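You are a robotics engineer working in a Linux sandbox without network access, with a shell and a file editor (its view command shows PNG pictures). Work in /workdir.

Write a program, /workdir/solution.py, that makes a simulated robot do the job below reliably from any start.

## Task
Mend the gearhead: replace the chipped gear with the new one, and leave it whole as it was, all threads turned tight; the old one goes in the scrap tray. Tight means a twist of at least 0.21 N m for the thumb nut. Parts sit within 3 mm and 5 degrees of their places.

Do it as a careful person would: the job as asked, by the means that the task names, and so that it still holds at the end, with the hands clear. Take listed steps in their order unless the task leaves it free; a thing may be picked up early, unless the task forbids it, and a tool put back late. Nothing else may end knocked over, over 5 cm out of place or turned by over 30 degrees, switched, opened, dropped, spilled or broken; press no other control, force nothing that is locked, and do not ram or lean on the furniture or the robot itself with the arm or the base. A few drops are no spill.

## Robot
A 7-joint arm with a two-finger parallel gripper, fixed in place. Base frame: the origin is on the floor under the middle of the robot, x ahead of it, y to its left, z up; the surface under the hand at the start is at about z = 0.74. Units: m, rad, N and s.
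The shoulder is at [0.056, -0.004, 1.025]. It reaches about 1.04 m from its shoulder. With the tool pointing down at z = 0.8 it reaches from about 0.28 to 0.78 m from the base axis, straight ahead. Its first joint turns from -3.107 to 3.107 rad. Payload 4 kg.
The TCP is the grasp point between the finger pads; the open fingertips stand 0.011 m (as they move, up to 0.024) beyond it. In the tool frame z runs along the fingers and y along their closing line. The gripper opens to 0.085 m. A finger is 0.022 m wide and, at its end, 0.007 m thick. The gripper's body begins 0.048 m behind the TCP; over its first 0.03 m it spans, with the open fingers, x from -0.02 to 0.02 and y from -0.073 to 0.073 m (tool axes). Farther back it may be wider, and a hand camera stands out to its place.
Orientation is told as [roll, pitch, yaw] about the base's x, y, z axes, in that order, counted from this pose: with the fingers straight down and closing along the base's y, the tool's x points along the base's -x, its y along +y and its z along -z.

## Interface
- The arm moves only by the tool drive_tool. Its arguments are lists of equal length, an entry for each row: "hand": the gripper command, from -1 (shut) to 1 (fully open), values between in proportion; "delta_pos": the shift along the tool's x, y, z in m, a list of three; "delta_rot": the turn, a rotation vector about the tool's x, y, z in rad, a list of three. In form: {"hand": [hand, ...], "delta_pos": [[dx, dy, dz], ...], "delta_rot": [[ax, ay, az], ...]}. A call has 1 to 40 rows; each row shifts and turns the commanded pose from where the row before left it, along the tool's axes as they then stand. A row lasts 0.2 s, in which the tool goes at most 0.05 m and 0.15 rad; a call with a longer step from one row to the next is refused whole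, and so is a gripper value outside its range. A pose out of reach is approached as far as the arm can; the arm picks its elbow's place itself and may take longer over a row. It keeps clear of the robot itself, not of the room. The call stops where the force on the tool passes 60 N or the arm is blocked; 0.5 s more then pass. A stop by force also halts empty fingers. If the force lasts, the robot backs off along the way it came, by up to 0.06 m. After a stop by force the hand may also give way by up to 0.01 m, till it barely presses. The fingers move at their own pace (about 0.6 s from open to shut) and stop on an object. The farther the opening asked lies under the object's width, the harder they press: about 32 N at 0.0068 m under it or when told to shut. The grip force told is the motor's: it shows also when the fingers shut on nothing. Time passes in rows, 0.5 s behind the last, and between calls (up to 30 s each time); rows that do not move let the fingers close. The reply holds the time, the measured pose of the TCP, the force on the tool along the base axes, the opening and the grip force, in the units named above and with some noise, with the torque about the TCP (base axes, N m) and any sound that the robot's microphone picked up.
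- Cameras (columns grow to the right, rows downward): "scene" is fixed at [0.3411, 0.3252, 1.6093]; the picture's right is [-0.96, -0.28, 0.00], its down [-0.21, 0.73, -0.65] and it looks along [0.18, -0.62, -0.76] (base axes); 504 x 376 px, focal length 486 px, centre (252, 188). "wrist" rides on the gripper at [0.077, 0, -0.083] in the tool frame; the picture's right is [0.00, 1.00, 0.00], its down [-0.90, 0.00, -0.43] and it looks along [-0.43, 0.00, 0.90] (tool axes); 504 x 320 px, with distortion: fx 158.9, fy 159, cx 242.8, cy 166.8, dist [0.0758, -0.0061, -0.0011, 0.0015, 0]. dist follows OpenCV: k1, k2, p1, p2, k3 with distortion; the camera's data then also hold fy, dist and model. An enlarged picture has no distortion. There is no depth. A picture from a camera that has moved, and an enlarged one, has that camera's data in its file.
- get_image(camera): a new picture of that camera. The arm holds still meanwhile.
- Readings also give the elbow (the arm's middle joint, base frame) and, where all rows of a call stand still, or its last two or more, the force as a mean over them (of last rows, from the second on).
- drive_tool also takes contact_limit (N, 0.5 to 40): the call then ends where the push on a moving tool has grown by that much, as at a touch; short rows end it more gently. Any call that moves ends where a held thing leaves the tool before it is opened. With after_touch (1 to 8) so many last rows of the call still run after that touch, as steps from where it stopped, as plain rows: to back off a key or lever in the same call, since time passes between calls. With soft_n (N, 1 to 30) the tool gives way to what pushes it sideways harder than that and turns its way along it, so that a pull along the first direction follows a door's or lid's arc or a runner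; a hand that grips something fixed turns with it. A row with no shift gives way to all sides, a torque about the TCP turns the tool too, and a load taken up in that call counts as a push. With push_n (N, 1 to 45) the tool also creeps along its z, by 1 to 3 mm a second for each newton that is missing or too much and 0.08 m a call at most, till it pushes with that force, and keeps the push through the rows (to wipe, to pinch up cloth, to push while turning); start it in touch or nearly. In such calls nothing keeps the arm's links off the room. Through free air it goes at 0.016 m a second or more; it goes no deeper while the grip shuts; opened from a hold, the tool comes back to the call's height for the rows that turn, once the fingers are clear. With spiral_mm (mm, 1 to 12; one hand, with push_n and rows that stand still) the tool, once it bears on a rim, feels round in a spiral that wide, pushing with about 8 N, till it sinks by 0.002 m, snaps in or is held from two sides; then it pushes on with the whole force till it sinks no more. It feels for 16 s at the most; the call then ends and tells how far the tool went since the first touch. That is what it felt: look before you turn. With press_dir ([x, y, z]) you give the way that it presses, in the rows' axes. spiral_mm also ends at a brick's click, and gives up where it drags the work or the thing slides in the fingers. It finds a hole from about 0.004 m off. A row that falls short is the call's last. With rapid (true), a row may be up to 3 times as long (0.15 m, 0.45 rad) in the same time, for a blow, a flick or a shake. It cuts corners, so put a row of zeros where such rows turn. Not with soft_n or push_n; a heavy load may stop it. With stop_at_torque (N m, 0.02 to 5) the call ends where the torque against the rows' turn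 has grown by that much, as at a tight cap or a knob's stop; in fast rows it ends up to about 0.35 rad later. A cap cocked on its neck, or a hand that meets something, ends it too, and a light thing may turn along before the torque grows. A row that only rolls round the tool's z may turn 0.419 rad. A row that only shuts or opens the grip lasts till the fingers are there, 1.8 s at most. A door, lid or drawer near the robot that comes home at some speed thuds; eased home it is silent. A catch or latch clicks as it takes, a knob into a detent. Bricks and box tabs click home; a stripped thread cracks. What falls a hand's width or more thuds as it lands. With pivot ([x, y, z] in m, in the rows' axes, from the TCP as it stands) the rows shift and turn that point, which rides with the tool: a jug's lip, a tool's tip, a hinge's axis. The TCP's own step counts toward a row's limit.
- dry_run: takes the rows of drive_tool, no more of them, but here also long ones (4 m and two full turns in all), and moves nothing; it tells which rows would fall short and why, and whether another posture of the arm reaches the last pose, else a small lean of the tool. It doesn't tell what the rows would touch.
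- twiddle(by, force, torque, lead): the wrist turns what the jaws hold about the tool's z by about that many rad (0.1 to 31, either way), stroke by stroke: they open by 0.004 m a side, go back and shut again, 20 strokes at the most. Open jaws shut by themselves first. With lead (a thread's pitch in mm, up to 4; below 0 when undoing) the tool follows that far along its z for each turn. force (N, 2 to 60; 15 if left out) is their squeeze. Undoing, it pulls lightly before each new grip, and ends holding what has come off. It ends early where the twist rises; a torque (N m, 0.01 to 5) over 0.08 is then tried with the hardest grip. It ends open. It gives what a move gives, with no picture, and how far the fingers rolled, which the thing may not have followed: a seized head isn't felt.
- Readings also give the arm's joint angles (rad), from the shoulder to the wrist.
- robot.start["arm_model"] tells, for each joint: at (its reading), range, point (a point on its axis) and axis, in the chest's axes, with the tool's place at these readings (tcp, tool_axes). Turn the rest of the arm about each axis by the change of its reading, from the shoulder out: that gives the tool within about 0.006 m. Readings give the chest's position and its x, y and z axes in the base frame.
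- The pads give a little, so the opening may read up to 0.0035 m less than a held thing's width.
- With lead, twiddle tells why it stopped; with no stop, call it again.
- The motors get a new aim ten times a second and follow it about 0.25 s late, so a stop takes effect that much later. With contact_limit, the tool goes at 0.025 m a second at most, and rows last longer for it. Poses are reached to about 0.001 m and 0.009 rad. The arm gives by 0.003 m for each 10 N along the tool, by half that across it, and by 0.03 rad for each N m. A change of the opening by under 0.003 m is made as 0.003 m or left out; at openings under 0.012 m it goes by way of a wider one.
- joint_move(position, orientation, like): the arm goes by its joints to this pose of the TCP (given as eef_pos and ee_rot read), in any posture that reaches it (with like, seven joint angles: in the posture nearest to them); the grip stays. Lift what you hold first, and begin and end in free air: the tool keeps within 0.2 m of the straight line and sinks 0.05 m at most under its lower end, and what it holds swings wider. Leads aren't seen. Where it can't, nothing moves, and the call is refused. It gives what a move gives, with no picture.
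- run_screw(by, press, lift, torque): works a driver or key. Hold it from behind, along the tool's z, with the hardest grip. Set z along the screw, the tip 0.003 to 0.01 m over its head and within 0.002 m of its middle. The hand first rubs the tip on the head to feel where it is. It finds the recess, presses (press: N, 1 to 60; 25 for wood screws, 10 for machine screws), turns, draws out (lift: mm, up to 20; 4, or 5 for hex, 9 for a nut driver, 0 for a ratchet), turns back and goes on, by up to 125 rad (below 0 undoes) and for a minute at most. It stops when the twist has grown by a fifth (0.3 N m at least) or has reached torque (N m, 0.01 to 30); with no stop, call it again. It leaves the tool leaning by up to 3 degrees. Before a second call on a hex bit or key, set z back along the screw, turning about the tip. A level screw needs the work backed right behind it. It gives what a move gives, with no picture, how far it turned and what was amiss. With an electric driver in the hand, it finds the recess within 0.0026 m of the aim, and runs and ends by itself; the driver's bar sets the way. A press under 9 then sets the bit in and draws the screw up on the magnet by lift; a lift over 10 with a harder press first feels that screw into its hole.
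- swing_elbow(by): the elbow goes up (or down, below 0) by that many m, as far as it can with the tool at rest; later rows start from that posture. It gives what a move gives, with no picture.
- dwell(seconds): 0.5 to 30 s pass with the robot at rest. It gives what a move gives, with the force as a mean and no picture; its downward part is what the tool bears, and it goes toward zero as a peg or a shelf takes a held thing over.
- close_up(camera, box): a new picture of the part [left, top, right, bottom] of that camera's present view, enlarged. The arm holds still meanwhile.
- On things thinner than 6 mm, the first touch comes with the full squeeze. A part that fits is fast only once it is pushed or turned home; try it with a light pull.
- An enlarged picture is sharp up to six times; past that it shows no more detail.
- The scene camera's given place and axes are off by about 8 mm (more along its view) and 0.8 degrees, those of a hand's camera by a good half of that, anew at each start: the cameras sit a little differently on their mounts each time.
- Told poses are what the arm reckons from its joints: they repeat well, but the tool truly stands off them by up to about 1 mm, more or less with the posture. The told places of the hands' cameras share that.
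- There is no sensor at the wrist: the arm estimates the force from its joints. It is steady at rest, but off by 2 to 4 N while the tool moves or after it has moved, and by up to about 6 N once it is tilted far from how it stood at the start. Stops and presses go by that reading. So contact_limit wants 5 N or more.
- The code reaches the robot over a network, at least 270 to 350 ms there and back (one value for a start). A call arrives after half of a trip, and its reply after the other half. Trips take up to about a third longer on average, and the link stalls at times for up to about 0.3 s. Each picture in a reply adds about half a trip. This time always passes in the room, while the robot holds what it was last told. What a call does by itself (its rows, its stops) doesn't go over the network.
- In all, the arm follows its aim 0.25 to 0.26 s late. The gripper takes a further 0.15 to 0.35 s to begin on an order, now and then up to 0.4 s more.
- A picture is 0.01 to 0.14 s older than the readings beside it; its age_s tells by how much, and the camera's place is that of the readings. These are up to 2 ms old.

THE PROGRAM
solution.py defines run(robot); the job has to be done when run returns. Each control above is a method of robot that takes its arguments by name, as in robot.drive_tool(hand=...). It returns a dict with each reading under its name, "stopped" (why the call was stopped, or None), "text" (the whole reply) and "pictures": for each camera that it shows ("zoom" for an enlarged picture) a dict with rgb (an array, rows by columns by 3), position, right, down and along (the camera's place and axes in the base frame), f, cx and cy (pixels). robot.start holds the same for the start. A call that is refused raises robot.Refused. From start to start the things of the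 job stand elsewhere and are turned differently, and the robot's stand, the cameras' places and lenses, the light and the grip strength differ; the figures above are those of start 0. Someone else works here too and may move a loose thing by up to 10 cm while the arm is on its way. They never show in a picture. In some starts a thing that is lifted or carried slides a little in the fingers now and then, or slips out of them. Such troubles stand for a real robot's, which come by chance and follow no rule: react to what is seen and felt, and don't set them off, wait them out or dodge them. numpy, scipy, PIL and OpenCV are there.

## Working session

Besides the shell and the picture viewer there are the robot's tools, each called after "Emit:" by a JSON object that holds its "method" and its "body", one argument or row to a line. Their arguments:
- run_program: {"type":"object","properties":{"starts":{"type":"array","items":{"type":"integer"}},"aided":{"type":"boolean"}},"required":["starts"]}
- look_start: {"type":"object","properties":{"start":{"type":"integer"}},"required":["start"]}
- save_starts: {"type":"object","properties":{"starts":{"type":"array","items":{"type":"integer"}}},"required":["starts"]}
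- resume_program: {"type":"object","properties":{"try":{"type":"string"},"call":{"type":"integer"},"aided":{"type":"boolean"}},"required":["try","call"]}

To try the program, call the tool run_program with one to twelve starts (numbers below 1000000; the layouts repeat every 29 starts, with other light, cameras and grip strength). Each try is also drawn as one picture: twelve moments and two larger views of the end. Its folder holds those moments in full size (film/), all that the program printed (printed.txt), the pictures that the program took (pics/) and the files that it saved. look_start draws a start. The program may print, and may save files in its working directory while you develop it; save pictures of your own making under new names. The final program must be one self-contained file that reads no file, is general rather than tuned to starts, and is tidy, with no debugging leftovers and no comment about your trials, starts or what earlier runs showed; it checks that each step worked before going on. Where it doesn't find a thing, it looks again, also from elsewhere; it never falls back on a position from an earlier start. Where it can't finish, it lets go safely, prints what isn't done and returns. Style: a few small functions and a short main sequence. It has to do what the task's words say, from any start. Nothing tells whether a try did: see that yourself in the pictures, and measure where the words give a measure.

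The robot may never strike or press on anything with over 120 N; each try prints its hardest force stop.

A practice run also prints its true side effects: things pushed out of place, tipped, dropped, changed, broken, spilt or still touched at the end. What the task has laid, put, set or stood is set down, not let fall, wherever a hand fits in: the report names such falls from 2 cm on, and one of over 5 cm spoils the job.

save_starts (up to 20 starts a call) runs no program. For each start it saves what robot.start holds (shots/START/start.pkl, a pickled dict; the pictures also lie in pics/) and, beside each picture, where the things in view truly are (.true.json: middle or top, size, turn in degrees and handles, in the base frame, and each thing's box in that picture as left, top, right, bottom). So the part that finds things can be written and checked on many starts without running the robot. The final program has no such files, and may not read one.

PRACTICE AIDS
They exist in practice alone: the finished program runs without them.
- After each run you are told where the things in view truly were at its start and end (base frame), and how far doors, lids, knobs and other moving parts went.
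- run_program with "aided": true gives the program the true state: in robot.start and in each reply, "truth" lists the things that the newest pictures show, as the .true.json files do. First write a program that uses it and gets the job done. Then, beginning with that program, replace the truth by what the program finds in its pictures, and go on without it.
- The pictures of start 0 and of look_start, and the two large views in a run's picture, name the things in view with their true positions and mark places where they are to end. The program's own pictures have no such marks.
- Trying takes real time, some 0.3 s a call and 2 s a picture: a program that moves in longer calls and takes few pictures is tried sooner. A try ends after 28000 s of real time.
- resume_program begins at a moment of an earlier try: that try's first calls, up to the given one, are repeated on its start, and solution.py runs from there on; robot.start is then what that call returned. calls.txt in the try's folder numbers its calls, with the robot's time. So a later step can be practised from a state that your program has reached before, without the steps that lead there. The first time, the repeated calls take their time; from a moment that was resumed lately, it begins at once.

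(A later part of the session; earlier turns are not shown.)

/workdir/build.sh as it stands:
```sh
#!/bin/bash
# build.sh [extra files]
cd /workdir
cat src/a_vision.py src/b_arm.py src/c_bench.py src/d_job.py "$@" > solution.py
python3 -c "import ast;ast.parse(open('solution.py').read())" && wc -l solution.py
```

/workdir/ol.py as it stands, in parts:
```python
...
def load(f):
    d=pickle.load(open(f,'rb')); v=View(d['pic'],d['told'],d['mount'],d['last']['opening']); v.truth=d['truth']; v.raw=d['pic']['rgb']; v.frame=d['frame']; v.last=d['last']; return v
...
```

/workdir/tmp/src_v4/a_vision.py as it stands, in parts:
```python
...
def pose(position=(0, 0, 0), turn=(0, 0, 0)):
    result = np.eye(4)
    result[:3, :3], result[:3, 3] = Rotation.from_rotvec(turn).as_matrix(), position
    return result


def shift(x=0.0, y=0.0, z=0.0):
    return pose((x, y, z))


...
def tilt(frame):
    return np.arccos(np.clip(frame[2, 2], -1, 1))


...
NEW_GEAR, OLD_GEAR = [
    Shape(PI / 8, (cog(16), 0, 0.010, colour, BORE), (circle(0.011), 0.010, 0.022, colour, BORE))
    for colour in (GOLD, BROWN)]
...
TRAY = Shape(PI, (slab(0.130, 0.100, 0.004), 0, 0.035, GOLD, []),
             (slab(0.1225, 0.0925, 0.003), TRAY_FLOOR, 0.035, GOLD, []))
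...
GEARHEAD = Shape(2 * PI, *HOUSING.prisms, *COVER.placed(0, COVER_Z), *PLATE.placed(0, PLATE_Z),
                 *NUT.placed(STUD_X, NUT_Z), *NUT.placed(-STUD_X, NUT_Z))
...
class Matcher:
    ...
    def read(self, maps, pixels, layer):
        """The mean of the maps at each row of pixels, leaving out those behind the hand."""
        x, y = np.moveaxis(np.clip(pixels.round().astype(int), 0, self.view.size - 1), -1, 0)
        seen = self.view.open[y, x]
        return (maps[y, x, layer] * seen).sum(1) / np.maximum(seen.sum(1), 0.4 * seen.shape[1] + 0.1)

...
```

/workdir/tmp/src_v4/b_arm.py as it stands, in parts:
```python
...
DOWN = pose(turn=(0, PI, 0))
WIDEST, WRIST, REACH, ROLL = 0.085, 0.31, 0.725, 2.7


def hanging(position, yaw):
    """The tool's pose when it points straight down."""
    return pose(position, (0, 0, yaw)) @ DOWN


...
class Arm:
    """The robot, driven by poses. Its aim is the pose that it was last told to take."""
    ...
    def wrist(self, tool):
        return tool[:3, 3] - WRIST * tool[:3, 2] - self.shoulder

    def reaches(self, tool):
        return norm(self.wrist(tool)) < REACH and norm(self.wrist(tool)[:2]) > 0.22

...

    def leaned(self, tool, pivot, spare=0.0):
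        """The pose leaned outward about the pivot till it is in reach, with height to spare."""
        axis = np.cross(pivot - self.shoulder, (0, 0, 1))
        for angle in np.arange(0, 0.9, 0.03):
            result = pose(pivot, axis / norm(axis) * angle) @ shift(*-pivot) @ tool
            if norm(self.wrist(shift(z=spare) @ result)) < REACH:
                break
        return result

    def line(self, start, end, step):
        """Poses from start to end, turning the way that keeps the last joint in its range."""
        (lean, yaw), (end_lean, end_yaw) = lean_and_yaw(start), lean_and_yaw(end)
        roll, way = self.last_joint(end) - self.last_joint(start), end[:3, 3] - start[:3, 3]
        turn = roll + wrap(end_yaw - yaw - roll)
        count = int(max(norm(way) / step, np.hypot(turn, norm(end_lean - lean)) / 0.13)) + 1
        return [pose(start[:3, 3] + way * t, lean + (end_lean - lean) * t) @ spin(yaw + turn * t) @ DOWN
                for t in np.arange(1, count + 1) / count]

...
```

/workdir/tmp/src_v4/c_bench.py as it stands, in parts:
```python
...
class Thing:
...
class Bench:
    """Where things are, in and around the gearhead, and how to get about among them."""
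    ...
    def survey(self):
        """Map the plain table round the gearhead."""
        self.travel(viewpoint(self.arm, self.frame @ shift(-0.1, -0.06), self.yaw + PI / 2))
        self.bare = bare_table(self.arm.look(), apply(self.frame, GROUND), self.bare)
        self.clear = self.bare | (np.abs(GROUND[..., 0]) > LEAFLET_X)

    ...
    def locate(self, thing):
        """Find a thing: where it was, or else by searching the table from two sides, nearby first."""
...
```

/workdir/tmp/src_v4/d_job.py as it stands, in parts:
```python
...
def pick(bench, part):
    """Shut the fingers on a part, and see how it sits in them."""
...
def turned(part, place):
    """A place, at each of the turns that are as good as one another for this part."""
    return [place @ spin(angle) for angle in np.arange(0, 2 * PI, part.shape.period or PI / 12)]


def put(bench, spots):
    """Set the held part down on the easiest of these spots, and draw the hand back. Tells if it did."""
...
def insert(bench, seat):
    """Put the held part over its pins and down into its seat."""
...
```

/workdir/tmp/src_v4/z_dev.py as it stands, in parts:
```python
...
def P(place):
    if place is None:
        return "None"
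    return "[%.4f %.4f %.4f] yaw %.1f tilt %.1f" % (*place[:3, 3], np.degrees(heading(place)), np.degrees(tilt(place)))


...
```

Emit:
{"method": "run_program", "body": {
  "starts": [232,233,234,235,236,237,238,240,241,242,244,245],
  "aided": true
}}

```text
start 232: the program ran to its end; ended at 891 s after 395 calls; force stops 0; side effects: none; picture: runs/019_start232/film.png
truly, at the start (base frame, m): dressing wheel middle [0.53, -0.215, 0.778], turned -80.0 degrees; new gear middle [0.409, -0.471, 0.751], turned 71.0 degrees; gear cover middle [0.53, -0.18, 0.798], turned -90.0 degrees; guide plate middle [0.53, -0.18, 0.806], turned -90.0 degrees; thumb nut middle [0.53, -0.104, 0.819], turned -90.0 degrees; thumb nut middle [0.53, -0.256, 0.819], turned -90.0 degrees; scrap tray top [0.661, -0.479, 0.744], turned -66.0 degrees
truly, at the end (base frame, m): dressing wheel middle [0.53, -0.215, 0.778], turned -80.0 degrees; gear cover middle [0.53, -0.18, 0.798], turned -90.0 degrees; guide plate middle [0.53, -0.181, 0.806], turned -90.0 degrees; thumb nut middle [0.53, -0.013, 0.748], turned -92.0 degrees; thumb nut middle [0.53, -0.373, 0.748], turned 52.0 degrees; chipped gear middle [0.658, -0.475, 0.755], turned -44.0 degrees; scrap tray top [0.661, -0.479, 0.744], turned -66.0 degrees; leaflet middle [0.79, -0.102, 0.873], turned -105.0 degrees; scrap tray middle [0.661, -0.479, 0.757], turned -66.0 degrees
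The guide plate: DROPPED.
The spacer bush: DROPPED.
The gear cover: DROPPED.
The gearhead is mended.
t 890.8 calls 395 cpu 153

start 233: the program ran to its end; ended at 1567 s after 472 calls; force stops 0; side effects: none; picture: runs/019_start233/film.png
truly, at the start (base frame, m): dressing wheel middle [0.258, -0.562, 0.778], turned -125.0 degrees; new gear middle [0.051, -0.537, 0.751], turned 35.0 degrees; gear cover middle [0.283, -0.537, 0.798], turned -135.0 degrees; guide plate middle [0.283, -0.537, 0.806], turned -135.0 degrees; thumb nut middle [0.337, -0.484, 0.819], turned -135.0 degrees; thumb nut middle [0.229, -0.591, 0.819], turned -135.0 degrees; scrap tray top [0.018, -0.758, 0.744], turned -109.0 degrees
truly, at the end (base frame, m): dressing wheel middle [0.258, -0.562, 0.778], turned -125.0 degrees; gear cover middle [0.283, -0.538, 0.798], turned -135.0 degrees; guide plate middle [0.283, -0.538, 0.806], turned -135.0 degrees; thumb nut middle [0.409, -0.409, 0.748], turned 12.0 degrees; thumb nut middle [0.121, -0.653, 0.748], turned 13.0 degrees; chipped gear middle [0.017, -0.757, 0.755], turned -86.0 degrees; scrap tray top [0.018, -0.758, 0.744], turned -109.0 degrees; leaflet middle [0.426, -0.778, 0.873], turned -131.0 degrees; scrap tray middle [0.018, -0.758, 0.757], turned -109.0 degrees
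The gear cover: DROPPED.
The new gear: DROPPED.
The new gear: the fingers missed it.
The gear cover: DROPPED.
The gear cover: it slipped out of the fingers.
The gearhead is mended.
t 1566.7 calls 472 cpu 930

start 234: the program ran to its end; ended at 869 s after 352 calls; force stops 0; side effects: none; picture: runs/019_start234/film.png
truly, at the start (base frame, m): dressing wheel middle [0.48, -0.115, 0.778], turned -80.0 degrees; new gear middle [0.488, -0.278, 0.751], turned -16.0 degrees; gear cover middle [0.48, -0.08, 0.798], turned -90.0 degrees; guide plate middle [0.48, -0.08, 0.806], turned -90.0 degrees; thumb nut middle [0.48, -0.004, 0.819], turned -90.0 degrees; thumb nut middle [0.48, -0.156, 0.819], turned -90.0 degrees; scrap tray top [0.331, -0.138, 0.744], turned -143.0 degrees; scrap tray middle [0.331, -0.138, 0.757], turned -143.0 degrees
truly, at the end (base frame, m): drive pinion middle [0.48, -0.038, 0.767], turned -75.0 degrees; dressing wheel middle [0.48, -0.115, 0.778], turned -80.0 degrees; new gear middle [0.488, -0.278, 0.751], turned -16.0 degrees; spacer bush middle [0.551, -0.095, 0.746], turned 98.0 degrees; gear cover middle [0.376, 0.145, 0.764], turned -90.0 degrees; guide plate middle [0.571, 0.16, 0.744], turned -90.0 degrees; thumb nut middle [0.48, 0.099, 0.748], turned -95.0 degrees; thumb nut middle [0.405, -0.275, 0.748], turned 40.0 degrees; chipped gear middle [0.254, 0.024, 0.751], turned -96.0 degrees; scrap tray top [0.293, -0.152, 0.744], turned -154.0 degrees; scrap tray middle [0.293, -0.152, 0.757], turned -154.0 degrees
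The gear cover: DROPPED.
The gear cover: the fingers met something on the way to it.
The spacer bush: DROPPED.
The chipped gear: DROPPED.
The chipped gear: the arm fell short of its aim.
The chipped gear: the arm fell short of its aim.
The chipped gear: the arm fell short of its aim.
The chipped gear: the arm fell short of its aim.
The chipped gear: the arm fell short of its aim.
The chipped gear: the arm fell short of its aim.
The chipped gear: the arm fell short of its aim.
The chipped gear: the arm fell short of its aim.
The chipped gear: the arm fell short of its aim.
Stopped: the chipped gear would not go where it should. Not done: put the chipped gear in the scrap tray; build the gearhead up with the new gear; tighten the thumb nuts.
t 868.5 calls 352 cpu 224

start 235: the program ran to its end; ended at 1185 s after 458 calls; force stops 0; side effects: none; picture: runs/019_start235/film.png
truly, at the start (base frame, m): new gear middle [0.21, -0.471, 0.751], turned 118.0 degrees; gear cover middle [0.354, -0.537, 0.798], turned -135.0 degrees; guide plate middle [0.354, -0.537, 0.806], turned -135.0 degrees; thumb nut middle [0.407, -0.484, 0.819], turned -135.0 degrees; thumb nut middle [0.3, -0.591, 0.819], turned -135.0 degrees; scrap tray top [0.099, -0.677, 0.744], turned -93.0 degrees; scrap tray middle [0.099, -0.677, 0.757], turned -93.0 degrees
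truly, at the end (base frame, m): dressing wheel middle [0.329, -0.562, 0.778], turned -125.0 degrees; gear cover middle [0.353, -0.538, 0.798], turned -135.0 degrees; guide plate middle [0.353, -0.538, 0.806], turned -135.0 degrees; thumb nut middle [0.471, -0.42, 0.748], turned 8.0 degrees; thumb nut middle [0.122, -0.536, 0.748], turned -107.0 degrees; chipped gear middle [0.098, -0.676, 0.755], turned -138.0 degrees; scrap tray top [0.099, -0.677, 0.744], turned -93.0 degrees; leaflet middle [0.557, -0.686, 0.873], turned -148.0 degrees; scrap tray middle [0.099, -0.677, 0.757], turned -93.0 degrees
The guide plate: DROPPED.
The spacer bush: DROPPED.
The new gear: DROPPED.
The guide plate: DROPPED.
The gearhead is mended.
t 1185.2 calls 458 cpu 352

start 236: the program ran to its end; ended at 810 s after 366 calls; force stops 0; side effects: none; picture: runs/019_start236/film.png
truly, at the start (base frame, m): dressing wheel middle [0.293, -0.456, 0.778], turned -125.0 degrees; new gear middle [0.203, -0.376, 0.751], turned -140.0 degrees; gear cover middle [0.318, -0.431, 0.798], turned -135.0 degrees; guide plate middle [0.318, -0.431, 0.806], turned -135.0 degrees; thumb nut middle [0.372, -0.378, 0.819], turned -135.0 degrees; thumb nut middle [0.264, -0.485, 0.819], turned -135.0 degrees; scrap tray top [0.143, -0.636, 0.744], turned 170.0 degrees; scrap tray middle [0.143, -0.636, 0.757], turned 170.0 degrees; leaflet middle [0.501, -0.611, 0.873], turned -126.0 degrees
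truly, at the end (base frame, m): dressing wheel middle [0.293, -0.456, 0.778], turned -125.0 degrees; gear cover middle [0.319, -0.432, 0.798], turned -135.0 degrees; guide plate middle [0.318, -0.432, 0.806], turned -135.0 degrees; thumb nut middle [0.447, -0.305, 0.748], turned -136.0 degrees; thumb nut middle [0.14, -0.505, 0.748], turned 4.0 degrees; chipped gear middle [0.141, -0.635, 0.755], turned -145.0 degrees; scrap tray top [0.143, -0.636, 0.744], turned 170.0 degrees; leaflet middle [0.501, -0.611, 0.873], turned -126.0 degrees; scrap tray middle [0.143, -0.636, 0.757], turned 170.0 degrees
The spacer bush: DROPPED.
The chipped gear: DROPPED.
The gear cover: DROPPED.
The gearhead is mended.
t 810.0 calls 366 cpu 150

start 237: the program ran to its end; ended at 1354 s after 484 calls; force stops 0; side effects: none; picture: runs/019_start237/film.png
truly, at the start (base frame, m): dressing wheel middle [0.329, -0.562, 0.778], turned -125.0 degrees; new gear middle [0.091, -0.669, 0.751], turned 35.0 degrees; gear cover middle [0.354, -0.537, 0.798], turned -135.0 degrees; guide plate middle [0.354, -0.537, 0.806], turned -135.0 degrees; thumb nut middle [0.407, -0.484, 0.819], turned -135.0 degrees; thumb nut middle [0.3, -0.591, 0.819], turned -135.0 degrees; scrap tray top [0.138, -0.817, 0.744], turned -112.0 degrees
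truly, at the end (base frame, m): dressing wheel middle [0.329, -0.562, 0.778], turned -125.0 degrees; gear cover middle [0.353, -0.538, 0.798], turned -135.0 degrees; guide plate middle [0.354, -0.538, 0.806], turned -135.0 degrees; thumb nut middle [0.481, -0.408, 0.748], turned 14.0 degrees; thumb nut middle [0.183, -0.641, 0.748], turned 18.0 degrees; chipped gear middle [0.136, -0.81, 0.755], turned -90.0 degrees; scrap tray top [0.138, -0.817, 0.744], turned -112.0 degrees; leaflet middle [0.541, -0.712, 0.873], turned -142.0 degrees; scrap tray middle [0.138, -0.817, 0.757], turned -112.0 degrees
The gear cover: DROPPED.
The gear cover: it slipped out of the fingers.
The new gear: DROPPED.
The spacer bush: it slipped out of the fingers.
The spacer bush: the fingers met something on the way to it.
The spacer bush: the fingers met something on the way to it.
The gear cover: DROPPED.
The gearhead is mended.
t 1353.9 calls 484 cpu 666

start 238: the program ran to its end; ended at 692 s after 356 calls; force stops 0; side effects: none; picture: runs/019_start238/film.png
truly, at the start (base frame, m): dressing wheel middle [0.53, -0.215, 0.778], turned -80.0 degrees; new gear middle [0.408, -0.45, 0.751], turned 179.0 degrees; gear cover middle [0.53, -0.18, 0.798], turned -90.0 degrees; guide plate middle [0.53, -0.18, 0.806], turned -90.0 degrees; thumb nut middle [0.53, -0.104, 0.819], turned -90.0 degrees; thumb nut middle [0.53, -0.256, 0.819], turned -90.0 degrees; scrap tray top [0.574, -0.391, 0.744], turned 87.0 degrees; scrap tray middle [0.574, -0.391, 0.757], turned 87.0 degrees
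truly, at the end (base frame, m): dressing wheel middle [0.53, -0.215, 0.778], turned -80.0 degrees; gear cover middle [0.53, -0.181, 0.798], turned -90.0 degrees; guide plate middle [0.53, -0.18, 0.806], turned -90.0 degrees; thumb nut middle [0.53, -0.001, 0.748], turned 36.0 degrees; thumb nut middle [0.457, -0.361, 0.748], turned 50.0 degrees; chipped gear middle [0.573, -0.391, 0.755], turned -93.0 degrees; scrap tray top [0.574, -0.391, 0.744], turned 87.0 degrees; leaflet middle [0.775, -0.084, 0.873], turned -95.0 degrees; scrap tray middle [0.574, -0.391, 0.757], turned 87.0 degrees
The chipped gear: DROPPED.
The gearhead is mended.
t 691.9 calls 356 cpu 67

start 240: the program ran to its end; ended at 1243 s after 467 calls; force stops 0; side effects: none; picture: runs/019_start240/film.png
truly, at the start (base frame, m): new gear middle [0.113, -0.466, 0.751], turned 171.0 degrees; gear cover middle [0.283, -0.537, 0.798], turned -135.0 degrees; guide plate middle [0.283, -0.537, 0.806], turned -135.0 degrees; thumb nut middle [0.337, -0.484, 0.819], turned -135.0 degrees; thumb nut middle [0.229, -0.591, 0.819], turned -135.0 degrees; scrap tray top [0.127, -0.706, 0.744], turned -152.0 degrees
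truly, at the end (base frame, m): dressing wheel middle [0.258, -0.562, 0.778], turned -125.0 degrees; gear cover middle [0.283, -0.538, 0.798], turned -135.0 degrees; guide plate middle [0.283, -0.538, 0.806], turned -135.0 degrees; thumb nut middle [0.412, -0.409, 0.748], turned 3.0 degrees; thumb nut middle [0.093, -0.579, 0.748], turned 22.0 degrees; chipped gear middle [0.126, -0.708, 0.755], turned -40.0 degrees; scrap tray top [0.127, -0.706, 0.744], turned -152.0 degrees; scrap tray middle [0.127, -0.706, 0.757], turned -152.0 degrees; leaflet middle [0.537, -0.704, 0.873], turned -143.0 degrees
The guide plate: DROPPED.
The chipped gear: DROPPED.
The new gear: DROPPED.
The gear cover: DROPPED.
The gearhead is mended.
t 1242.7 calls 467 cpu 433

start 241: the program ran to its end; ended at 1072 s after 421 calls; force stops 0; side effects: none; picture: runs/019_start241/film.png
truly, at the start (base frame, m): new gear middle [0.07, -0.611, 0.751], turned 124.0 degrees; gear cover middle [0.354, -0.537, 0.798], turned -135.0 degrees; guide plate middle [0.354, -0.537, 0.806], turned -135.0 degrees; thumb nut middle [0.407, -0.484, 0.819], turned -135.0 degrees; thumb nut middle [0.3, -0.591, 0.819], turned -135.0 degrees; scrap tray top [0.102, -0.802, 0.744], turned -131.0 degrees
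truly, at the end (base frame, m): dressing wheel middle [0.329, -0.562, 0.778], turned -125.0 degrees; gear cover middle [0.353, -0.538, 0.798], turned -135.0 degrees; guide plate middle [0.353, -0.538, 0.806], turned -135.0 degrees; thumb nut middle [0.479, -0.41, 0.748], turned 7.0 degrees; thumb nut middle [0.183, -0.643, 0.748], turned -107.0 degrees; chipped gear middle [0.1, -0.799, 0.755], turned -16.0 degrees; scrap tray top [0.102, -0.802, 0.744], turned -131.0 degrees; leaflet middle [0.598, -0.62, 0.873], turned -121.0 degrees; scrap tray middle [0.102, -0.802, 0.757], turned -131.0 degrees
The spacer bush: DROPPED.
The chipped gear: DROPPED.
The gear cover: DROPPED.
The gearhead is mended.
t 1071.6 calls 421 cpu 423

start 242: the program ran to its end; ended at 1489 s after 535 calls; force stops 0; side effects: none; picture: runs/019_start242/film.png
truly, at the start (base frame, m): dressing wheel middle [0.48, -0.165, 0.778], turned -80.0 degrees; new gear middle [0.322, -0.315, 0.751], turned 177.0 degrees; gear cover middle [0.48, -0.13, 0.798], turned -90.0 degrees; guide plate middle [0.48, -0.13, 0.806], turned -90.0 degrees; thumb nut middle [0.48, -0.054, 0.819], turned -90.0 degrees; thumb nut middle [0.48, -0.206, 0.819], turned -90.0 degrees; scrap tray top [0.374, -0.447, 0.744], turned -83.0 degrees; leaflet middle [0.698, -0.048, 0.873], turned -70.0 degrees
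truly, at the end (base frame, m): dressing wheel middle [0.48, -0.166, 0.778], turned -82.0 degrees; gear cover middle [0.479, -0.13, 0.798], turned -90.0 degrees; guide plate middle [0.48, -0.129, 0.806], turned -90.0 degrees; thumb nut middle [0.482, 0.05, 0.748], turned 35.0 degrees; thumb nut middle [0.478, -0.322, 0.748], turned -149.0 degrees; chipped gear middle [0.374, -0.449, 0.755], turned -83.0 degrees; scrap tray top [0.374, -0.447, 0.744], turned -83.0 degrees; leaflet middle [0.698, -0.048, 0.873], turned -70.0 degrees; scrap tray middle [0.374, -0.447, 0.757], turned -83.0 degrees
The right thumb nut: it slipped out of the fingers.
The guide plate: DROPPED.
The chipped gear: it is not in the fingers as it should be.
The chipped gear: DROPPED.
The chipped gear: the arm fell short of its aim.
The chipped gear: the arm fell short of its aim.
The chipped gear: the arm fell short of its aim.
The chipped gear: it turned or slid away as the fingers shut.
The spacer bush: it slipped out of the fingers.
The gearhead is mended.
t 1488.6 calls 535 cpu 540

start 244: the program ran to its end; ended at 1023 s after 403 calls; force stops 0; side effects: none; picture: runs/019_start244/film.png
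truly, at the start (base frame, m): dressing wheel middle [0.329, -0.633, 0.778], turned -125.0 degrees; new gear middle [0.239, -0.575, 0.751], turned -152.0 degrees; gear cover middle [0.354, -0.608, 0.798], turned -135.0 degrees; guide plate middle [0.354, -0.608, 0.806], turned -135.0 degrees; thumb nut middle [0.407, -0.554, 0.819], turned -135.0 degrees; thumb nut middle [0.3, -0.662, 0.819], turned -135.0 degrees; scrap tray top [0.21, -0.825, 0.744], turned 8.0 degrees
truly, at the end (base frame, m): dressing wheel middle [0.329, -0.633, 0.778], turned -125.0 degrees; gear cover middle [0.353, -0.608, 0.798], turned -135.0 degrees; guide plate middle [0.354, -0.609, 0.806], turned -135.0 degrees; thumb nut middle [0.482, -0.479, 0.748], turned 1.0 degrees; thumb nut middle [0.164, -0.648, 0.748], turned 33.0 degrees; chipped gear middle [0.209, -0.815, 0.755], turned -82.0 degrees; scrap tray top [0.21, -0.825, 0.744], turned 8.0 degrees; leaflet middle [0.58, -0.652, 0.873], turned -138.0 degrees; scrap tray middle [0.21, -0.825, 0.757], turned 8.0 degrees
The gear cover: DROPPED.
The guide plate: DROPPED.
The gearhead is mended.
t 1022.6 calls 403 cpu 294

start 245: the program ran to its end; ended at 1748 s after 507 calls; force stops 0; side effects: none; picture: runs/019_start245/film.png
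truly, at the start (base frame, m): new gear middle [0.016, -0.635, 0.751], turned 1.0 degrees; gear cover middle [0.354, -0.467, 0.798], turned -135.0 degrees; guide plate middle [0.354, -0.467, 0.806], turned -135.0 degrees; thumb nut middle [0.407, -0.413, 0.819], turned -135.0 degrees; thumb nut middle [0.3, -0.52, 0.819], turned -135.0 degrees; scrap tray top [0.178, -0.612, 0.744], turned 49.0 degrees; scrap tray middle [0.178, -0.612, 0.757], turned 49.0 degrees
truly, at the end (base frame, m): dressing wheel middle [0.329, -0.492, 0.778], turned -125.0 degrees; gear cover middle [0.353, -0.467, 0.798], turned -135.0 degrees; guide plate middle [0.353, -0.467, 0.806], turned -135.0 degrees; thumb nut middle [0.482, -0.338, 0.748], turned -10.0 degrees; thumb nut middle [0.154, -0.475, 0.748], turned -122.0 degrees; chipped gear middle [0.177, -0.612, 0.755], turned -64.0 degrees; scrap tray top [0.178, -0.612, 0.744], turned 49.0 degrees; leaflet middle [0.499, -0.622, 0.873], turned -136.0 degrees; scrap tray middle [0.178, -0.612, 0.757], turned 49.0 degrees
The gear cover: DROPPED.
The chipped gear: DROPPED.
The chipped gear: it turned or slid away as the fingers shut.
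The new gear: DROPPED.
The gear cover: DROPPED.
The gearhead is mended.
t 1747.5 calls 507 cpu 1048
```

```bash
cd /workdir; f=runs/019_start234/log.txt; n=$(grep -n "DROP chipped" $f | cut -d: -f1); sed -n "$n,$((n+75))p" $f | cut -c1-230
```

```text
DROP chipped gear at [-0.0082 -0.0596  0.0585] call 291
  #292 drive 5 t 694.5 [0.4113, -0.0731, 0.8242] [-0.002, 0.0, 1.57] F [0.8, -0.7, 2.0] o 0.0299 g 0.0 j7 -1.236   
< carry TROUBLE DROPPED
< put TROUBLE DROPPED
LETGO chipped gear slipped True local [-0.0079 -0.0686  0.0472]
> let_go t 694.5 call 292
  #293 drive 1 t 696.0 [0.4115, -0.0733, 0.8245] [-0.002, 0.0, 1.571] F [0.9, -0.4, 2.1] o 0.0328 g 0.1 j7 -1.236   
> survey t 696.0 call 293
  #294 drive 14 t 699.6 [0.4201, 0.0196, 1.0601] [0.002, -0.002, -3.137] F [-1.0, -0.7, -1.4] o 0.0328 g 0.1 j7 -0.073   
  #295 close_up [0, 0, 504, 320]
   TRUTH new gear [0.1976 0.0082 0.0116] yaw -16.0 tilt 0 [0.74, 0.762]
   TRUTH spacer bush [0.0145 0.0711 0.0066] yaw 98.0 tilt 0 [0.74, 0.752]
   TRUTH gear cover [-0.2254 -0.104   0.0246] yaw -90.0 tilt 0 [0.74, 0.789]
   TRUTH guide plate [-0.2405  0.0909  0.0046] yaw -90.0 tilt 0 [0.74, 0.749]
   TRUTH thumb nut [-0.1794 -0.      0.0086] yaw -95.0 tilt 0 [0.74, 0.756]
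   TRUTH thumb nut [ 0.1946 -0.0748  0.0086] yaw 40.0 tilt 0 [0.74, 0.756]
   TRUTH chipped gear [-0.1043 -0.226   0.0116] yaw -96.0 tilt 0 [0.74, 0.762]
   TRUTH scrap tray [ 0.0717 -0.1869  0.0176] yaw -154.0 tilt 0 [0.74, 0.775]
   hand at [-0.1    -0.0599  0.3207]
< survey 34156
> locate chipped gear t 699.6 call 295
  #296 drive 14 t 704.0 [0.411, -0.0725, 0.8229] [0.0, 0.0, 1.571] F [-1.4, -0.2, 0.6] o 0.0852 g 0.1 j7 -1.222   
> observe chipped gear t 704.0 call 296
  #297 close_up [190, 127, 302, 198]
   FIT chipped gear 0.03 [0.4144 -0.0736 0.7339] yaw -91.6 tilt 2.9  tumbled cpu 0.5
   FIT chipped gear 0.03 [0.4143 -0.0726 0.7394] yaw -89.3 tilt 0.0  cpu 0.2
< observe None
  #298 drive 7 t 707.4 [0.4112, -0.072, 1.0607] [-0.002, 0.002, 1.572] F [0.2, -1.5, 0.4] o 0.0852 g 0.1 j7 -1.337   
> guesses chipped gear t 707.4 call 298
  #299 close_up [124, 32, 365, 186]
< guesses ['[0.2850 0.0043 0.7680] yaw -113.6 tilt 36.0', '[0.2838 0.0230 0.7680] yaw -31.4 tilt 36.0', '[0.2845 -0.0137 0.7792] yaw -151.9 tilt 108.0', '[0.3532 -0.1440 0.7637] yaw 121.4 tilt 108.0', '[0.3412 -0.1200 0.7637] yaw 
> observe chipped gear t 707.4 call 299
  #300 close_up [256, 130, 340, 183]
   FIT chipped gear 0.63 [0.2522 0.0259 0.7302] yaw -118.9 tilt 4.4 | truth [0.254 0.024] foot 0.74 yaw -96.0 tilt 0 err [-1.8  1.9] tumbled cpu 6.1
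   FIT chipped gear 0.78 [0.2549 0.0228 0.7394] yaw -118.7 tilt 0.0 | truth [0.254 0.024] foot 0.74 yaw -96.0 tilt 0 err [ 0.9 -1.2] cpu 0.2
< observe [0.2549 0.0228 0.7394] yaw -118.7 tilt 0.0| truth [0.254 0.024] foot 0.74 yaw -96.0 tilt 0 err [ 0.9 -1.2]
> observe chipped gear t 707.4 call 300
  #301 close_up [255, 134, 339, 187]
   FIT chipped gear 0.80 [0.2548 0.0227 0.7391] yaw -5.9 tilt 1.0 | truth [0.254 0.024] foot 0.74 yaw -96.0 tilt 0 err [ 0.8 -1.3] tumbled cpu 6.1
   FIT chipped gear 0.80 [0.2549 0.0228 0.7394] yaw -6.2 tilt 0.0 | truth [0.254 0.024] foot 0.74 yaw -96.0 tilt 0 err [ 0.9 -1.2] cpu 0.2
< observe [0.2549 0.0228 0.7394] yaw -6.2 tilt 0.0| truth [0.254 0.024] foot 0.74 yaw -96.0 tilt 0 err [ 0.9 -1.2]
> observe chipped gear t 707.4 call 301
  #302 close_up [257, 124, 341, 178]
   FIT chipped gear 0.80 [0.2539 0.0237 0.7371] yaw -163.6 tilt 0.5 | truth [0.254 0.024] foot 0.74 yaw -96.0 tilt 0 err [-0.1 -0.3] tumbled cpu 5.3
   FIT chipped gear 0.76 [0.2548 0.0228 0.7394] yaw -163.6 tilt 0.0 | truth [0.254 0.024] foot 0.74 yaw -96.0 tilt 0 err [ 0.8 -1.2] cpu 0.2
< observe [0.2548 0.0228 0.7394] yaw -163.6 tilt 0.0| truth [0.254 0.024] foot 0.74 yaw -96.0 tilt 0 err [ 0.8 -1.2]
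> observe chipped gear t 707.4 call 302
  #303 close_up [227, 61, 311, 114]
   FIT chipped gear 0.21 [0.3507 -0.1519 0.7775] yaw 117.5 tilt 92.6  tumbled cpu 0.5
< observe None
> observe chipped gear t 707.4 call 303
  #304 close_up [231, 74, 315, 127]
   FIT chipped gear 0.22 [0.3301 -0.1099 0.7776] yaw 116.3 tilt 92.6  tumbled cpu 0.4
< observe None
> observe chipped gear t 707.4 call 304
  #305 close_up [251, 132, 335, 185]
   FIT chipped gear 0.41 [0.2688 0.0134 0.7614] yaw -65.9 tilt 13.6 | truth [0.254 0.024] foot 0.74 yaw -96.0 tilt 0 err [ 14.8 -10.6] tumbled cpu 3.6
< observe None
  #306 drive 8 t 738.9 [0.2665, 0.0161, 0.8409] [0.0, 0.002, 1.572] F [0.5, 0.5, 1.0] o 0.0852 g 0.0 j7 -1.717   ['out of reach, approached as far as the arm can: row 8 (row 8: joint 4 at its end (1 is at the shoulder); short by 0
< locate TROUBLE the arm fell short of its aim
> let_go t 738.9 call 306
  #307 drive 1 t 739.9 [0.2664, 0.0161, 0.8409] [0.0, 0.002, 1.572] F [0.5, 0.4, 1.0] o 0.0852 g 0.0 j7 -1.716   
> survey t 739.9 call 307
  #308 drive 15 t 743.7 [0.4207, 0.0186, 1.0594] [-0.005, -0.005, 3.142] F [0.0, -0.4, -0.7] o 0.0852 g 0.0 j7 -0.087   
  #309 close_up [0, 0, 504, 320]
   TRUTH new gear [0.1976 0.0082 0.0116] yaw -16.0 tilt 0 [0.74, 0.762]
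   TRUTH spacer bush [0.0145 0.0711 0.0066] yaw 98.0 tilt 0 [0.74, 0.752]
   TRUTH gear cover [-0.2254 -0.104   0.0246] yaw -90.0 tilt 0 [0.74, 0.789]
   TRUTH guide plate [-0.2405  0.0909  0.0046] yaw -90.0 tilt 0 [0.74, 0.749]
   TRUTH thumb nut [-0.1794 -0.      0.0086] yaw -95.0 tilt 0 [0.74, 0.756]
   TRUTH thumb nut [ 0.1946 -0.0748  0.0086] yaw 40.0 tilt 0 [0.74, 0.756]
   TRUTH chipped gear [-0.1043 -0.226   0.0116] yaw -96.0 tilt 0 [0.74, 0.762]
   TRUTH scrap tray [ 0.0717 -0.1869  0.0176] yaw -154.0 tilt 0 [0.74, 0.775]
   hand at [-0.099  -0.0593  0.32  ]
< survey 34070
> locate chipped gear t 743.7 call 309
```

```bash
cd /workdir && f=runs/019_start242/log.txt; grep -n "fell short" $f | cut -c1-150; n=$(grep -n "fell short" $f | head -1| cut -d: -f1); sed -n "$((n-14)),$((n+25))p" $f | cut -c1-230
```

```text
782:< pinch TROUBLE the arm fell short of its aim
849:< pinch TROUBLE the arm fell short of its aim
883:< pinch TROUBLE the arm fell short of its aim
< observe [0.4160 -0.1048 0.7603] yaw -79.4 tilt 123.2| truth [ 0.405 -0.107] foot 0.733 yaw 101.0 tilt 123 err [11.   2.2]
> locate scrap tray t 829.1 call 311
  #312 drive 10 t 837.3 [0.3755, -0.4462, 0.8536] [0.0, -0.002, 1.572] F [-0.2, 1.5, -1.0] o 0.0852 g 0.1 j7 -0.675   
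> observe scrap tray t 837.3 call 312
  #313 close_up [128, 89, 342, 225]
   FIT scrap tray 0.69 [0.3754 -0.4459 0.7393] yaw -83.2 tilt 0.5 | truth [ 0.374 -0.447] foot 0 yaw -83.0 tilt None err [1.4 1.1] cpu 0.6
   FIT scrap tray 0.69 [0.3754 -0.4459 0.7393] yaw 96.8 tilt 0.5 | truth [ 0.374 -0.447] foot 0 yaw -83.0 tilt None err [1.4 1.1] cpu 0.5
   FIT scrap tray 0.69 [0.3752 -0.4459 0.7392] yaw -83.2 tilt 0.0 | truth [ 0.374 -0.447] foot 0 yaw -83.0 tilt None err [1.2 1.1] cpu 0.2
< observe [0.3752 -0.4459 0.7392] yaw -83.2 tilt 0.0| truth [ 0.374 -0.447] foot 0 yaw -83.0 tilt None err [1.2 1.1]
> pinch chipped gear t 837.3 call 313
> easiest chipped gear t 837.3 call 313
< easiest [ 0.4038 -0.1071  0.771 ] lean 0.55 open 0.061 cost 5.4
  #315 drive 19 t 845.4 [0.3946, -0.1102, 0.8245] [0.004, -0.546, 0.188] F [0.4, -0.8, 0.4] o 0.0605 g 0.0 j7 -1.045   
  #316 drive 16 t 846.8 [0.3958, -0.1104, 0.8178] [0.004, -0.546, 0.19] F [0.5, 1.5, 0.1] o 0.0605 g 0.1 j7 -1.042 {'contact_limit': 9}  ['out of reach, approached as far as the arm can: row 3 (row 3: joint 4 at its end (1 is at t
< pinch TROUBLE the arm fell short of its aim
> let_go t 846.8 call 316
  #317 drive 1 t 848.1 [0.3958, -0.1105, 0.8179] [0.004, -0.546, 0.19] F [0.5, 1.5, 0.1] o 0.0725 g 0.0 j7 -1.042   
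> survey t 848.1 call 317
  #318 drive 24 t 853.8 [0.4212, -0.0299, 1.0605] [0.002, -0.002, -3.138] F [0.1, 0.2, -2.2] o 0.0725 g 0.1 j7 2.267   
  #319 close_up [0, 0, 504, 320]
   TRUTH new gear [ 0.1852 -0.1587  0.0118] yaw 177.0 tilt 0 [0.74, 0.762]
   TRUTH spacer bush [-0.3136  0.0297  0.0068] yaw -90.0 tilt 0 [0.74, 0.752]
   TRUTH gear cover [0.2565 0.0892 0.0248] yaw -90.0 tilt 0 [0.74, 0.789]
   TRUTH guide plate [ 0.0053 -0.1186  0.0048] yaw -92.0 tilt 180 [0.74, 0.749]
   TRUTH thumb nut [-0.1796  0.0016  0.0088] yaw 35.0 tilt 0 [0.74, 0.756]
   TRUTH thumb nut [ 0.1924 -0.0028  0.0088] yaw -149.0 tilt 0 [0.74, 0.756]
   TRUTH chipped gear [-0.0227 -0.0756  0.0168] yaw 101.0 tilt 123 [0.733, 0.778]
   hand at [-0.0998 -0.0593  0.3213]
< survey 33389
> locate chipped gear t 853.8 call 319
  #320 drive 13 t 857.9 [0.4116, -0.1058, 0.84] [0.003, 0.0, 1.567] F [-0.4, 1.0, 1.5] o 0.0852 g 0.1 j7 0.876   
> observe chipped gear t 857.9 call 320
  #321 close_up [191, 135, 296, 202]
   FIT chipped gear 0.59 [0.4172 -0.1043 0.7604] yaw -79.4 tilt 123.4 | truth [ 0.405 -0.107] foot 0.733 yaw 101.0 tilt 123 err [12.2  2.7] tumbled cpu 5.9
< observe None
  #322 drive 6 t 866.4 [0.4156, -0.1051, 1.0606] [-0.002, 0.002, 1.572] F [-0.4, -0.7, -1.5] o 0.0852 g 0.0 j7 1.178   
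> guesses chipped gear t 866.4 call 322
  #323 close_up [128, 44, 358, 190]
< guesses ['[0.4169 -0.1068 0.7631] yaw -76.6 tilt 126.0', '[0.4260 -0.1203 0.7786] yaw -96.8 tilt 126.0', '[0.4076 -0.1226 0.7678] yaw -168.3 tilt 36.0', '[0.4040 -0.0917 0.7572] yaw 0.0 tilt 54.0', '[0.3940 -0.1071 0.7631] yaw 8
> observe chipped gear t 866.4 call 323
```

```bash
cd /workdir && ls shots | head -3; cat > tmp/near.py <<'EOF'
import pickle,sys,numpy as np
sys.path.insert(0,'.')
exec(open('src/a_vision.py').read()); exec(open('src/b_arm.py').read())
import glob
st=pickle.load(open(sorted(glob.glob('shots/*/start.pkl'))[0],'rb'))
class R: start=st
a=Arm(R); print(a.shoulder, st['arm_model']['range'])
for p,r in (([0.2664, 0.0161, 0.8409],[0.0, 0.002, 1.572]),([0.3958, -0.1104, 0.8178],[0.004, -0.546, 0.19])):
    a.reading=dict(eef_pos=p,ee_rot=r); w=a.wrist(a.tool); print(w,norm(w),norm(w[:2]))
EOF
python3 tmp/near.py; grep -h "out of reach" runs/01[5-9]*/log.txt | cut -c1-60,130-330 | sort | uniq | head -20
```

```text
0
1
10
[ 0.056  -0.0036  1.0246] [[-3.05433, 3.05433], [-2.19911, 2.19911], [-3.05433, 3.05433], [0.03491, 2.53073], [-3.05433, 3.05433], [-2.04204, 2.04204], [-3.05433, 3.05433]]
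[0.21039925 0.02032    0.12629938] 0.24623623153529514 0.2113782115835661
[ 0.18195769 -0.13841893  0.0581265 ] 0.2358963572379808 0.22862283682920337
  #233 drive 7 t 709.6 [0.5876, -0.2488, 0.8827] [-0.091, 0.each, approached as far as the arm can: row 2 (row 2: joint 6 at its end (1 is at the shoulder); short by 0.009 m and 0.0 rad)']
  #235 drive 6 t 712.2 [0.5853, -0.2486, 0.9091] [-0.102, 0.ach, approached as far as the arm can: row 4 (row 4: joint 6 at its end (1 is at the shoulder); short by 0.01 m and 0.0 rad)']
  #236 drive 3 t 713.7 [0.5837, -0.2485, 0.9268] [-0.103, 0.each, approached as far as the arm can: row 3 (row 3: joint 6 at its end (1 is at the shoulder); short by 0.01 m and 0.0 rad)']
  #257 drive 3 t 791.8 [0.5315, -0.2872, 0.8257] [-0.609, 0.each, approached as far as the arm can: row 3 (row 3: joint 6 at its end (1 is at the shoulder); short by 0.011 m and 0.0 rad)']
  #276 drive 4 t 954.7 [0.5277, -0.2925, 0.8259] [0.614, -0.h, approached as far as the arm can: row 3 (row 3: joint 6 at its end (1 is at the shoulder); short by 0.005 m and 0.0 rad)']
  #301 drive 8 t 1285.2 [0.593, -0.2445, 0.8648] [0.499, -0.ch, approached as far as the arm can: row 7 (row 7: joint 6 at its end (1 is at the shoulder); short by 0.01 m and 0.0 rad)']
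  #306 drive 8 t 738.9 [0.2665, 0.0161, 0.8409] [0.0, 0.002,approached as far as the arm can: row 8 (row 8: joint 4 at its end (1 is at the shoulder); short by 0.022 m and 0.0 rad)']
  #310 drive 13 t 1042.3 [0.4607, -0.2373, 0.8358] [0.841, 0each, approached as far as the arm can: row 12 (row 12: joint 6 at its end (1 is at the shoulder); short by 0.003 m and 0.017 rad)']
  #310 drive 16 t 748.9 [0.2642, 0.0229, 0.8363] [0.0, -0.00ch, approached as far as the arm can: row 16 (row 16: joint 4 at its end (1 is at the shoulder); short by 0.016 m and 0.087 rad)']
  #313 drive 3 t 1044.1 [0.4615, -0.2359, 0.836] [0.858, 0.0ch, approached as far as the arm can: row 1 (row 1: joint 6 at its end (1 is at the shoulder); short by 0.005 m and 0.035 rad)']
  #314 drive 16 t 758.7 [0.2637, 0.0227, 0.835] [0.002, 0.00ch, approached as far as the arm can: row 16 (row 16: joint 4 at its end (1 is at the shoulder); short by 0.015 m and 0.087 rad)']
  #316 drive 16 t 846.8 [0.3958, -0.1104, 0.8178] [0.004, -0t': 9}  ['out of reach, approached as far as the arm can: row 3 (row 3: joint 4 at its end (1 is at the shoulder); short by 0.005 m and 0.0 rad)']
  #317 drive 8 t 1054.9 [0.46, -0.2342, 0.8595] [0.854, 0.00approached as far as the arm can: row 8 (row 8: joint 5, 6 at its end (1 is at the shoulder); short by 0.01 m and 0.0 rad)']
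  #318 drive 16 t 768.6 [0.2623, 0.0222, 0.8344] [0.005, 0.0, approached as far as the arm can: row 16 (row 16: joint 4 at its end (1 is at the shoulder); short by 0.014 m and 0.07 rad)']
  #322 drive 16 t 779.0 [0.2621, 0.0228, 0.8319] [0.007, 0.0ach, approached as far as the arm can: row 16 (row 16: joint 4 at its end (1 is at the shoulder); short by 0.011 m and 0.052 rad)']
  #328 drive 16 t 798.3 [0.2621, 0.0235, 0.8292] [0.005, 0.0each, approached as far as the arm can: row 16 (row 16: joint 4, 7 at its end (1 is at the shoulder); short by 0.011 m and 0.052 rad)']
  #334 drive 16 t 818.9 [0.2623, 0.0229, 0.8311] [0.006, 0.0h, approached as far as the arm can: row 16 (row 16: joint 4 at its end (1 is at the shoulder); short by 0.011 m and 0.052 rad)']
  #336 drive 16 t 941.1 [0.3959, -0.1102, 0.8177] [0.003, -0it': 9}  ['out of reach, approached as far as the arm can: row 3 (row 3: joint 4 at its end (1 is at the shoulder); short by 0.005 m and 0.0 rad)']
  #340 drive 16 t 837.6 [0.2606, 0.0225, 0.8316] [0.005, 0.0ach, approached as far as the arm can: row 16 (row 16: joint 4 at its end (1 is at the shoulder); short by 0.01 m and 0.052 rad)']
  #346 drive 15 t 970.8 [0.3973, -0.11, 0.8149] [0.009, -0.5t': 9}  ['out of reach, approached as far as the arm can: row 4 (row 4: joint 4 at its end (1 is at the shoulder); short by 0.005 m and 0.0 rad)']
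```

```bash
cd /workdir && python3 - <<'EOF'
p='src/b_arm.py'
s=open(p).read()
s=s.replace("WIDEST, WRIST, REACH, ROLL = 0.085, 0.31, 0.725, 2.7\n",
"""WIDEST = 0.085                  # the gripper's opening
WRIST = 0.31                    # from the TCP back to the wrist
NEAR, FAR = 0.27, 0.725         # from the shoulder to the wrist
ROLL = 2.7                      # the last joint's range either way
""")
s=s.replace("return norm(self.wrist(tool)) < REACH and norm(self.wrist(tool)[:2]) > 0.22","return NEAR < norm(self.wrist(tool)) < FAR")
old=s[s.index("    def leaned("):s.index("    def line(")]
new='''    def leaned(self, tool, pivot, spare=0.0):
        """The pose leaned outward or inward about the pivot till it is in reach, with height to spare."""
        axis = np.cross(pivot - self.shoulder, (0, 0, norm(self.wrist(tool)) - (NEAR + FAR) / 2))
        for angle in np.arange(0, 0.9, 0.03):
            result = pose(pivot, axis / norm(axis) * angle) @ shift(*-pivot) @ tool
            if self.reaches(result) and self.reaches(shift(z=spare) @ result):
                break
        return result

'''
s=s.replace(old,new)
open(p,'w').write(s)
EOF
grep -n "REACH" src/*.py
cat >> tmp/near.py <<'EOF'
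for p in ([0.254,0.024,0.77],[0.24,0,0.76],[0.3,0,0.76],[0.5,0,0.8],[0.1,-0.8,0.77]):
    t=a.leaned(hanging(p,0.3),np.array(p),0.05); print(p, tilt(t@DOWN).round(2), t[:3,2].round(2), norm(a.wrist(t)).round(3))
EOF
python3 tmp/near.py | tail -5
cat > src/x_near.py <<'EOF'


def mend(arm, to_do):
    new = Thing("new gear", NEW_GEAR, 0.66, 0.021, 0.0135)
    tray = Thing("scrap tray", TRAY, 0.55)
    stack = Thing("stack", GEARHEAD, 0.5)
    bench = Bench(arm, [new, tray, stack])
    stack.place = bench.frame
    bench.survey()
    bench.locate(tray)
    bench.locate(new)
    home = new.place
    for x, y in ((0.27, 0.0), (0.265, 0.06)):
        pick(bench, new)
        print(put(bench, turned(new, shift(x, y, bench.table))), P(new.place))
        bench.survey()
        bench.locate(new)
        print(P(new.place))
    pick(bench, new)
    print(put(bench, turned(new, home)))
    bench.survey()
    bench.locate(new)
    print(P(new.place), P(home))
EOF
./build.sh src/z_dev.py src/x_near.py
```

```text
[0.254, 0.024, 0.77] 0.24 [-0.24 -0.03 -0.97] 0.278
[0.24, 0, 0.76] 0.3 [-0.3  -0.01 -0.96] 0.277
[0.3, 0, 0.76] 0.09 [-0.09 -0.   -1.  ] 0.275
[0.5, 0, 0.8] 0.0 [ 0.  0. -1.] 0.452
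[0.1, -0.8, 0.77] 0.27 [ 0.01 -0.27 -0.96] 0.716
1544 solution.py
```

Emit:
{"method": "run_program", "body": {
  "starts": [263,271],
  "aided": true
}}

```text
start 263: the program ran to its end; ended at 81 s after 42 calls; force stops 0; side effects: none; picture: runs/020_start263/film.png
truly, at the start (base frame, m): dressing wheel middle [0.48, -0.115, 0.778], turned -80.0 degrees; new gear middle [0.488, -0.279, 0.751], turned -16.0 degrees; gear cover middle [0.48, -0.08, 0.798], turned -90.0 degrees; guide plate middle [0.48, -0.08, 0.806], turned -90.0 degrees; thumb nut middle [0.48, -0.004, 0.819], turned -90.0 degrees; thumb nut middle [0.48, -0.156, 0.819], turned -90.0 degrees; scrap tray top [0.331, -0.138, 0.744], turned -143.0 degrees; scrap tray middle [0.331, -0.138, 0.757], turned -143.0 degrees; leaflet middle [0.765, -0.192, 0.873], turned -81.0 degrees
truly, at the end (base frame, m): new gear middle [0.489, -0.278, 0.751], turned -12.0 degrees; gear cover middle [0.48, -0.08, 0.798], turned -90.0 degrees; guide plate middle [0.48, -0.08, 0.806], turned -90.0 degrees; thumb nut middle [0.48, -0.004, 0.819], turned -90.0 degrees; thumb nut middle [0.48, -0.156, 0.819], turned -90.0 degrees; scrap tray top [0.331, -0.138, 0.744], turned -143.0 degrees; scrap tray middle [0.331, -0.138, 0.757], turned -143.0 degrees; leaflet middle [0.765, -0.192, 0.873], turned -81.0 degrees
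Stopped: it slipped out of the fingers. Not done: take the gearhead apart; put the chipped gear in the scrap tray; build the gearhead up with the new gear; tighten the thumb nuts.
t 81.1 calls 42 cpu 12

start 271: the program ran to its end; ended at 166 s after 86 calls; force stops 0; side effects: none; picture: runs/020_start271/film.png
truly, at the start (base frame, m): dressing wheel middle [0.48, -0.165, 0.778], turned -80.0 degrees; new gear middle [0.322, -0.314, 0.751], turned 177.0 degrees; gear cover middle [0.48, -0.13, 0.798], turned -90.0 degrees; guide plate middle [0.48, -0.13, 0.806], turned -90.0 degrees; thumb nut middle [0.48, -0.054, 0.819], turned -90.0 degrees; thumb nut middle [0.48, -0.206, 0.819], turned -90.0 degrees; scrap tray top [0.374, -0.446, 0.744], turned -83.0 degrees; scrap tray middle [0.374, -0.446, 0.757], turned -83.0 degrees; leaflet middle [0.698, -0.048, 0.873], turned -70.0 degrees
truly, at the end (base frame, m): new gear middle [0.322, -0.315, 0.751], turned 87.0 degrees; gear cover middle [0.48, -0.13, 0.798], turned -90.0 degrees; guide plate middle [0.48, -0.13, 0.806], turned -90.0 degrees; thumb nut middle [0.48, -0.054, 0.819], turned -90.0 degrees; thumb nut middle [0.48, -0.206, 0.819], turned -90.0 degrees; scrap tray top [0.374, -0.446, 0.744], turned -83.0 degrees; scrap tray middle [0.374, -0.446, 0.757], turned -83.0 degrees
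True [0.2697 -0.0003 0.7428] yaw -90.0 tilt 10.2
[0.2740 -0.0012 0.7392] yaw -90.3 tilt 0.0
True [0.2650 0.0599 0.7391] yaw -90.1 tilt 0.0
[0.2661 0.0599 0.7392] yaw -90.1 tilt 0.0
True
[0.3228 -0.3138 0.7392] yaw 177.1 tilt 0.0 [0.3223 -0.3134 0.7392] yaw -93.0 tilt 0.0
The gearhead is mended.
t 166.1 calls 86 cpu 15
```

```bash
cd /workdir && ./build.sh && python3 - <<'EOF'
import ast,re,collections
src=open('solution.py').read()
t=ast.parse(src)
loads=collections.Counter()
for n in ast.walk(t):
    if isinstance(n,ast.Name) and isinstance(n.ctx,ast.Load): loads[n.id]+=1
    if isinstance(n,ast.Attribute) and isinstance(n.ctx,ast.Load): loads[n.attr]+=1
for n in ast.walk(t):
    if isinstance(n,(ast.FunctionDef,ast.ClassDef)) and not loads[n.name]: print('unused def',n.name)
    if isinstance(n,ast.Name) and isinstance(n.ctx,ast.Store) and not loads[n.id]: print('unused name',n.id,n.lineno)
    if isinstance(n,ast.Attribute) and isinstance(n.ctx,ast.Store) and not loads[n.attr]: print('unused attr',n.attr,n.lineno)
    if isinstance(n,(ast.Import,ast.ImportFrom)):
        for a in n.names:
            if not loads[a.asname or a.name]: print('unused import',a.name)
for f in ast.walk(t):
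    if isinstance(f,ast.FunctionDef):
        L={n.id for n in ast.walk(f) if isinstance(n,ast.Name) and isinstance(n.ctx,ast.Load)}
        S={n.id for n in ast.walk(f) if isinstance(n,ast.Name) and isinstance(n.ctx,ast.Store)}|{a.arg for a in f.args.args}
        if S-L-{'_','self'}: print(f.name,S-L)
        if f.end_lineno-f.lineno>20: print('long',f.name,f.end_lineno-f.lineno)
for i,l in enumerate(src.split('\n'),1):
    if len(l)>110: print(i,len(l),l)
EOF
```

```text
1338 solution.py
unused def run
unused def __init__
unused def __init__
unused def __init__
unused def __init__
unused def __init__
unused def __init__
unused name _ 441
unused name _ 1156
unused name _ 1171
unused name _ 1181
unused name _ 1218
unused name _ 778
unused name _ 1010
unused name _ 162
unused name _ 207
unused name _ 152
long mend 27
long free_spots 22
152 111             spots += [(x, y, z, dy, -dx, 0, colour) for x, y, z, dx, dy, *_ in along(core, (bottom + top) / 2)]
165 111             rows += [(*end, z, 0, 0, 1, -1, 1) for end in ends for z in np.arange(bottom + 0.0007, top, 0.001)]
190 115             turns = [(roll, 0, yaw) for roll in rolls for yaw in np.arange(0, 2 * PI, 0.3 / (np.sin(roll) + 0.04))]
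191 113         return [pose(turn=turn) @ shift(*-self.middle) for turn in Rotation.from_euler("xyz", turns).as_rotvec()]
478 113     return max(fits, key=lambda fit: (fit[0] * possible(fit[1]) - 0.4) * len(shape.edges_from(view.eye(fit[1]))))
779 111         return np.array([np.copysign(EXIT_X, x), y, 0] if abs(x) > 0.06 else [x, np.copysign(EXIT_Y, side), 0])
817 113                     + 30 * awkward + 5 * failures + 3 * norm(lean) + 0.3 * abs(wrap(yaw - self.yaw)) + grip.cost)
884 113             agreement, place = best(fit(view, shape, [way], span, span * 0.6) for way in shape.either_way(guess))
936 115         return search(view, shape, [area @ place for place in places], offsets, step, count, self.could_lie(thing))
1004 111                  for lean in (0, roll, roll - np.copysign(PI / 2, roll)) for end in (0, PI) if abs(lean) < 0.9]
```

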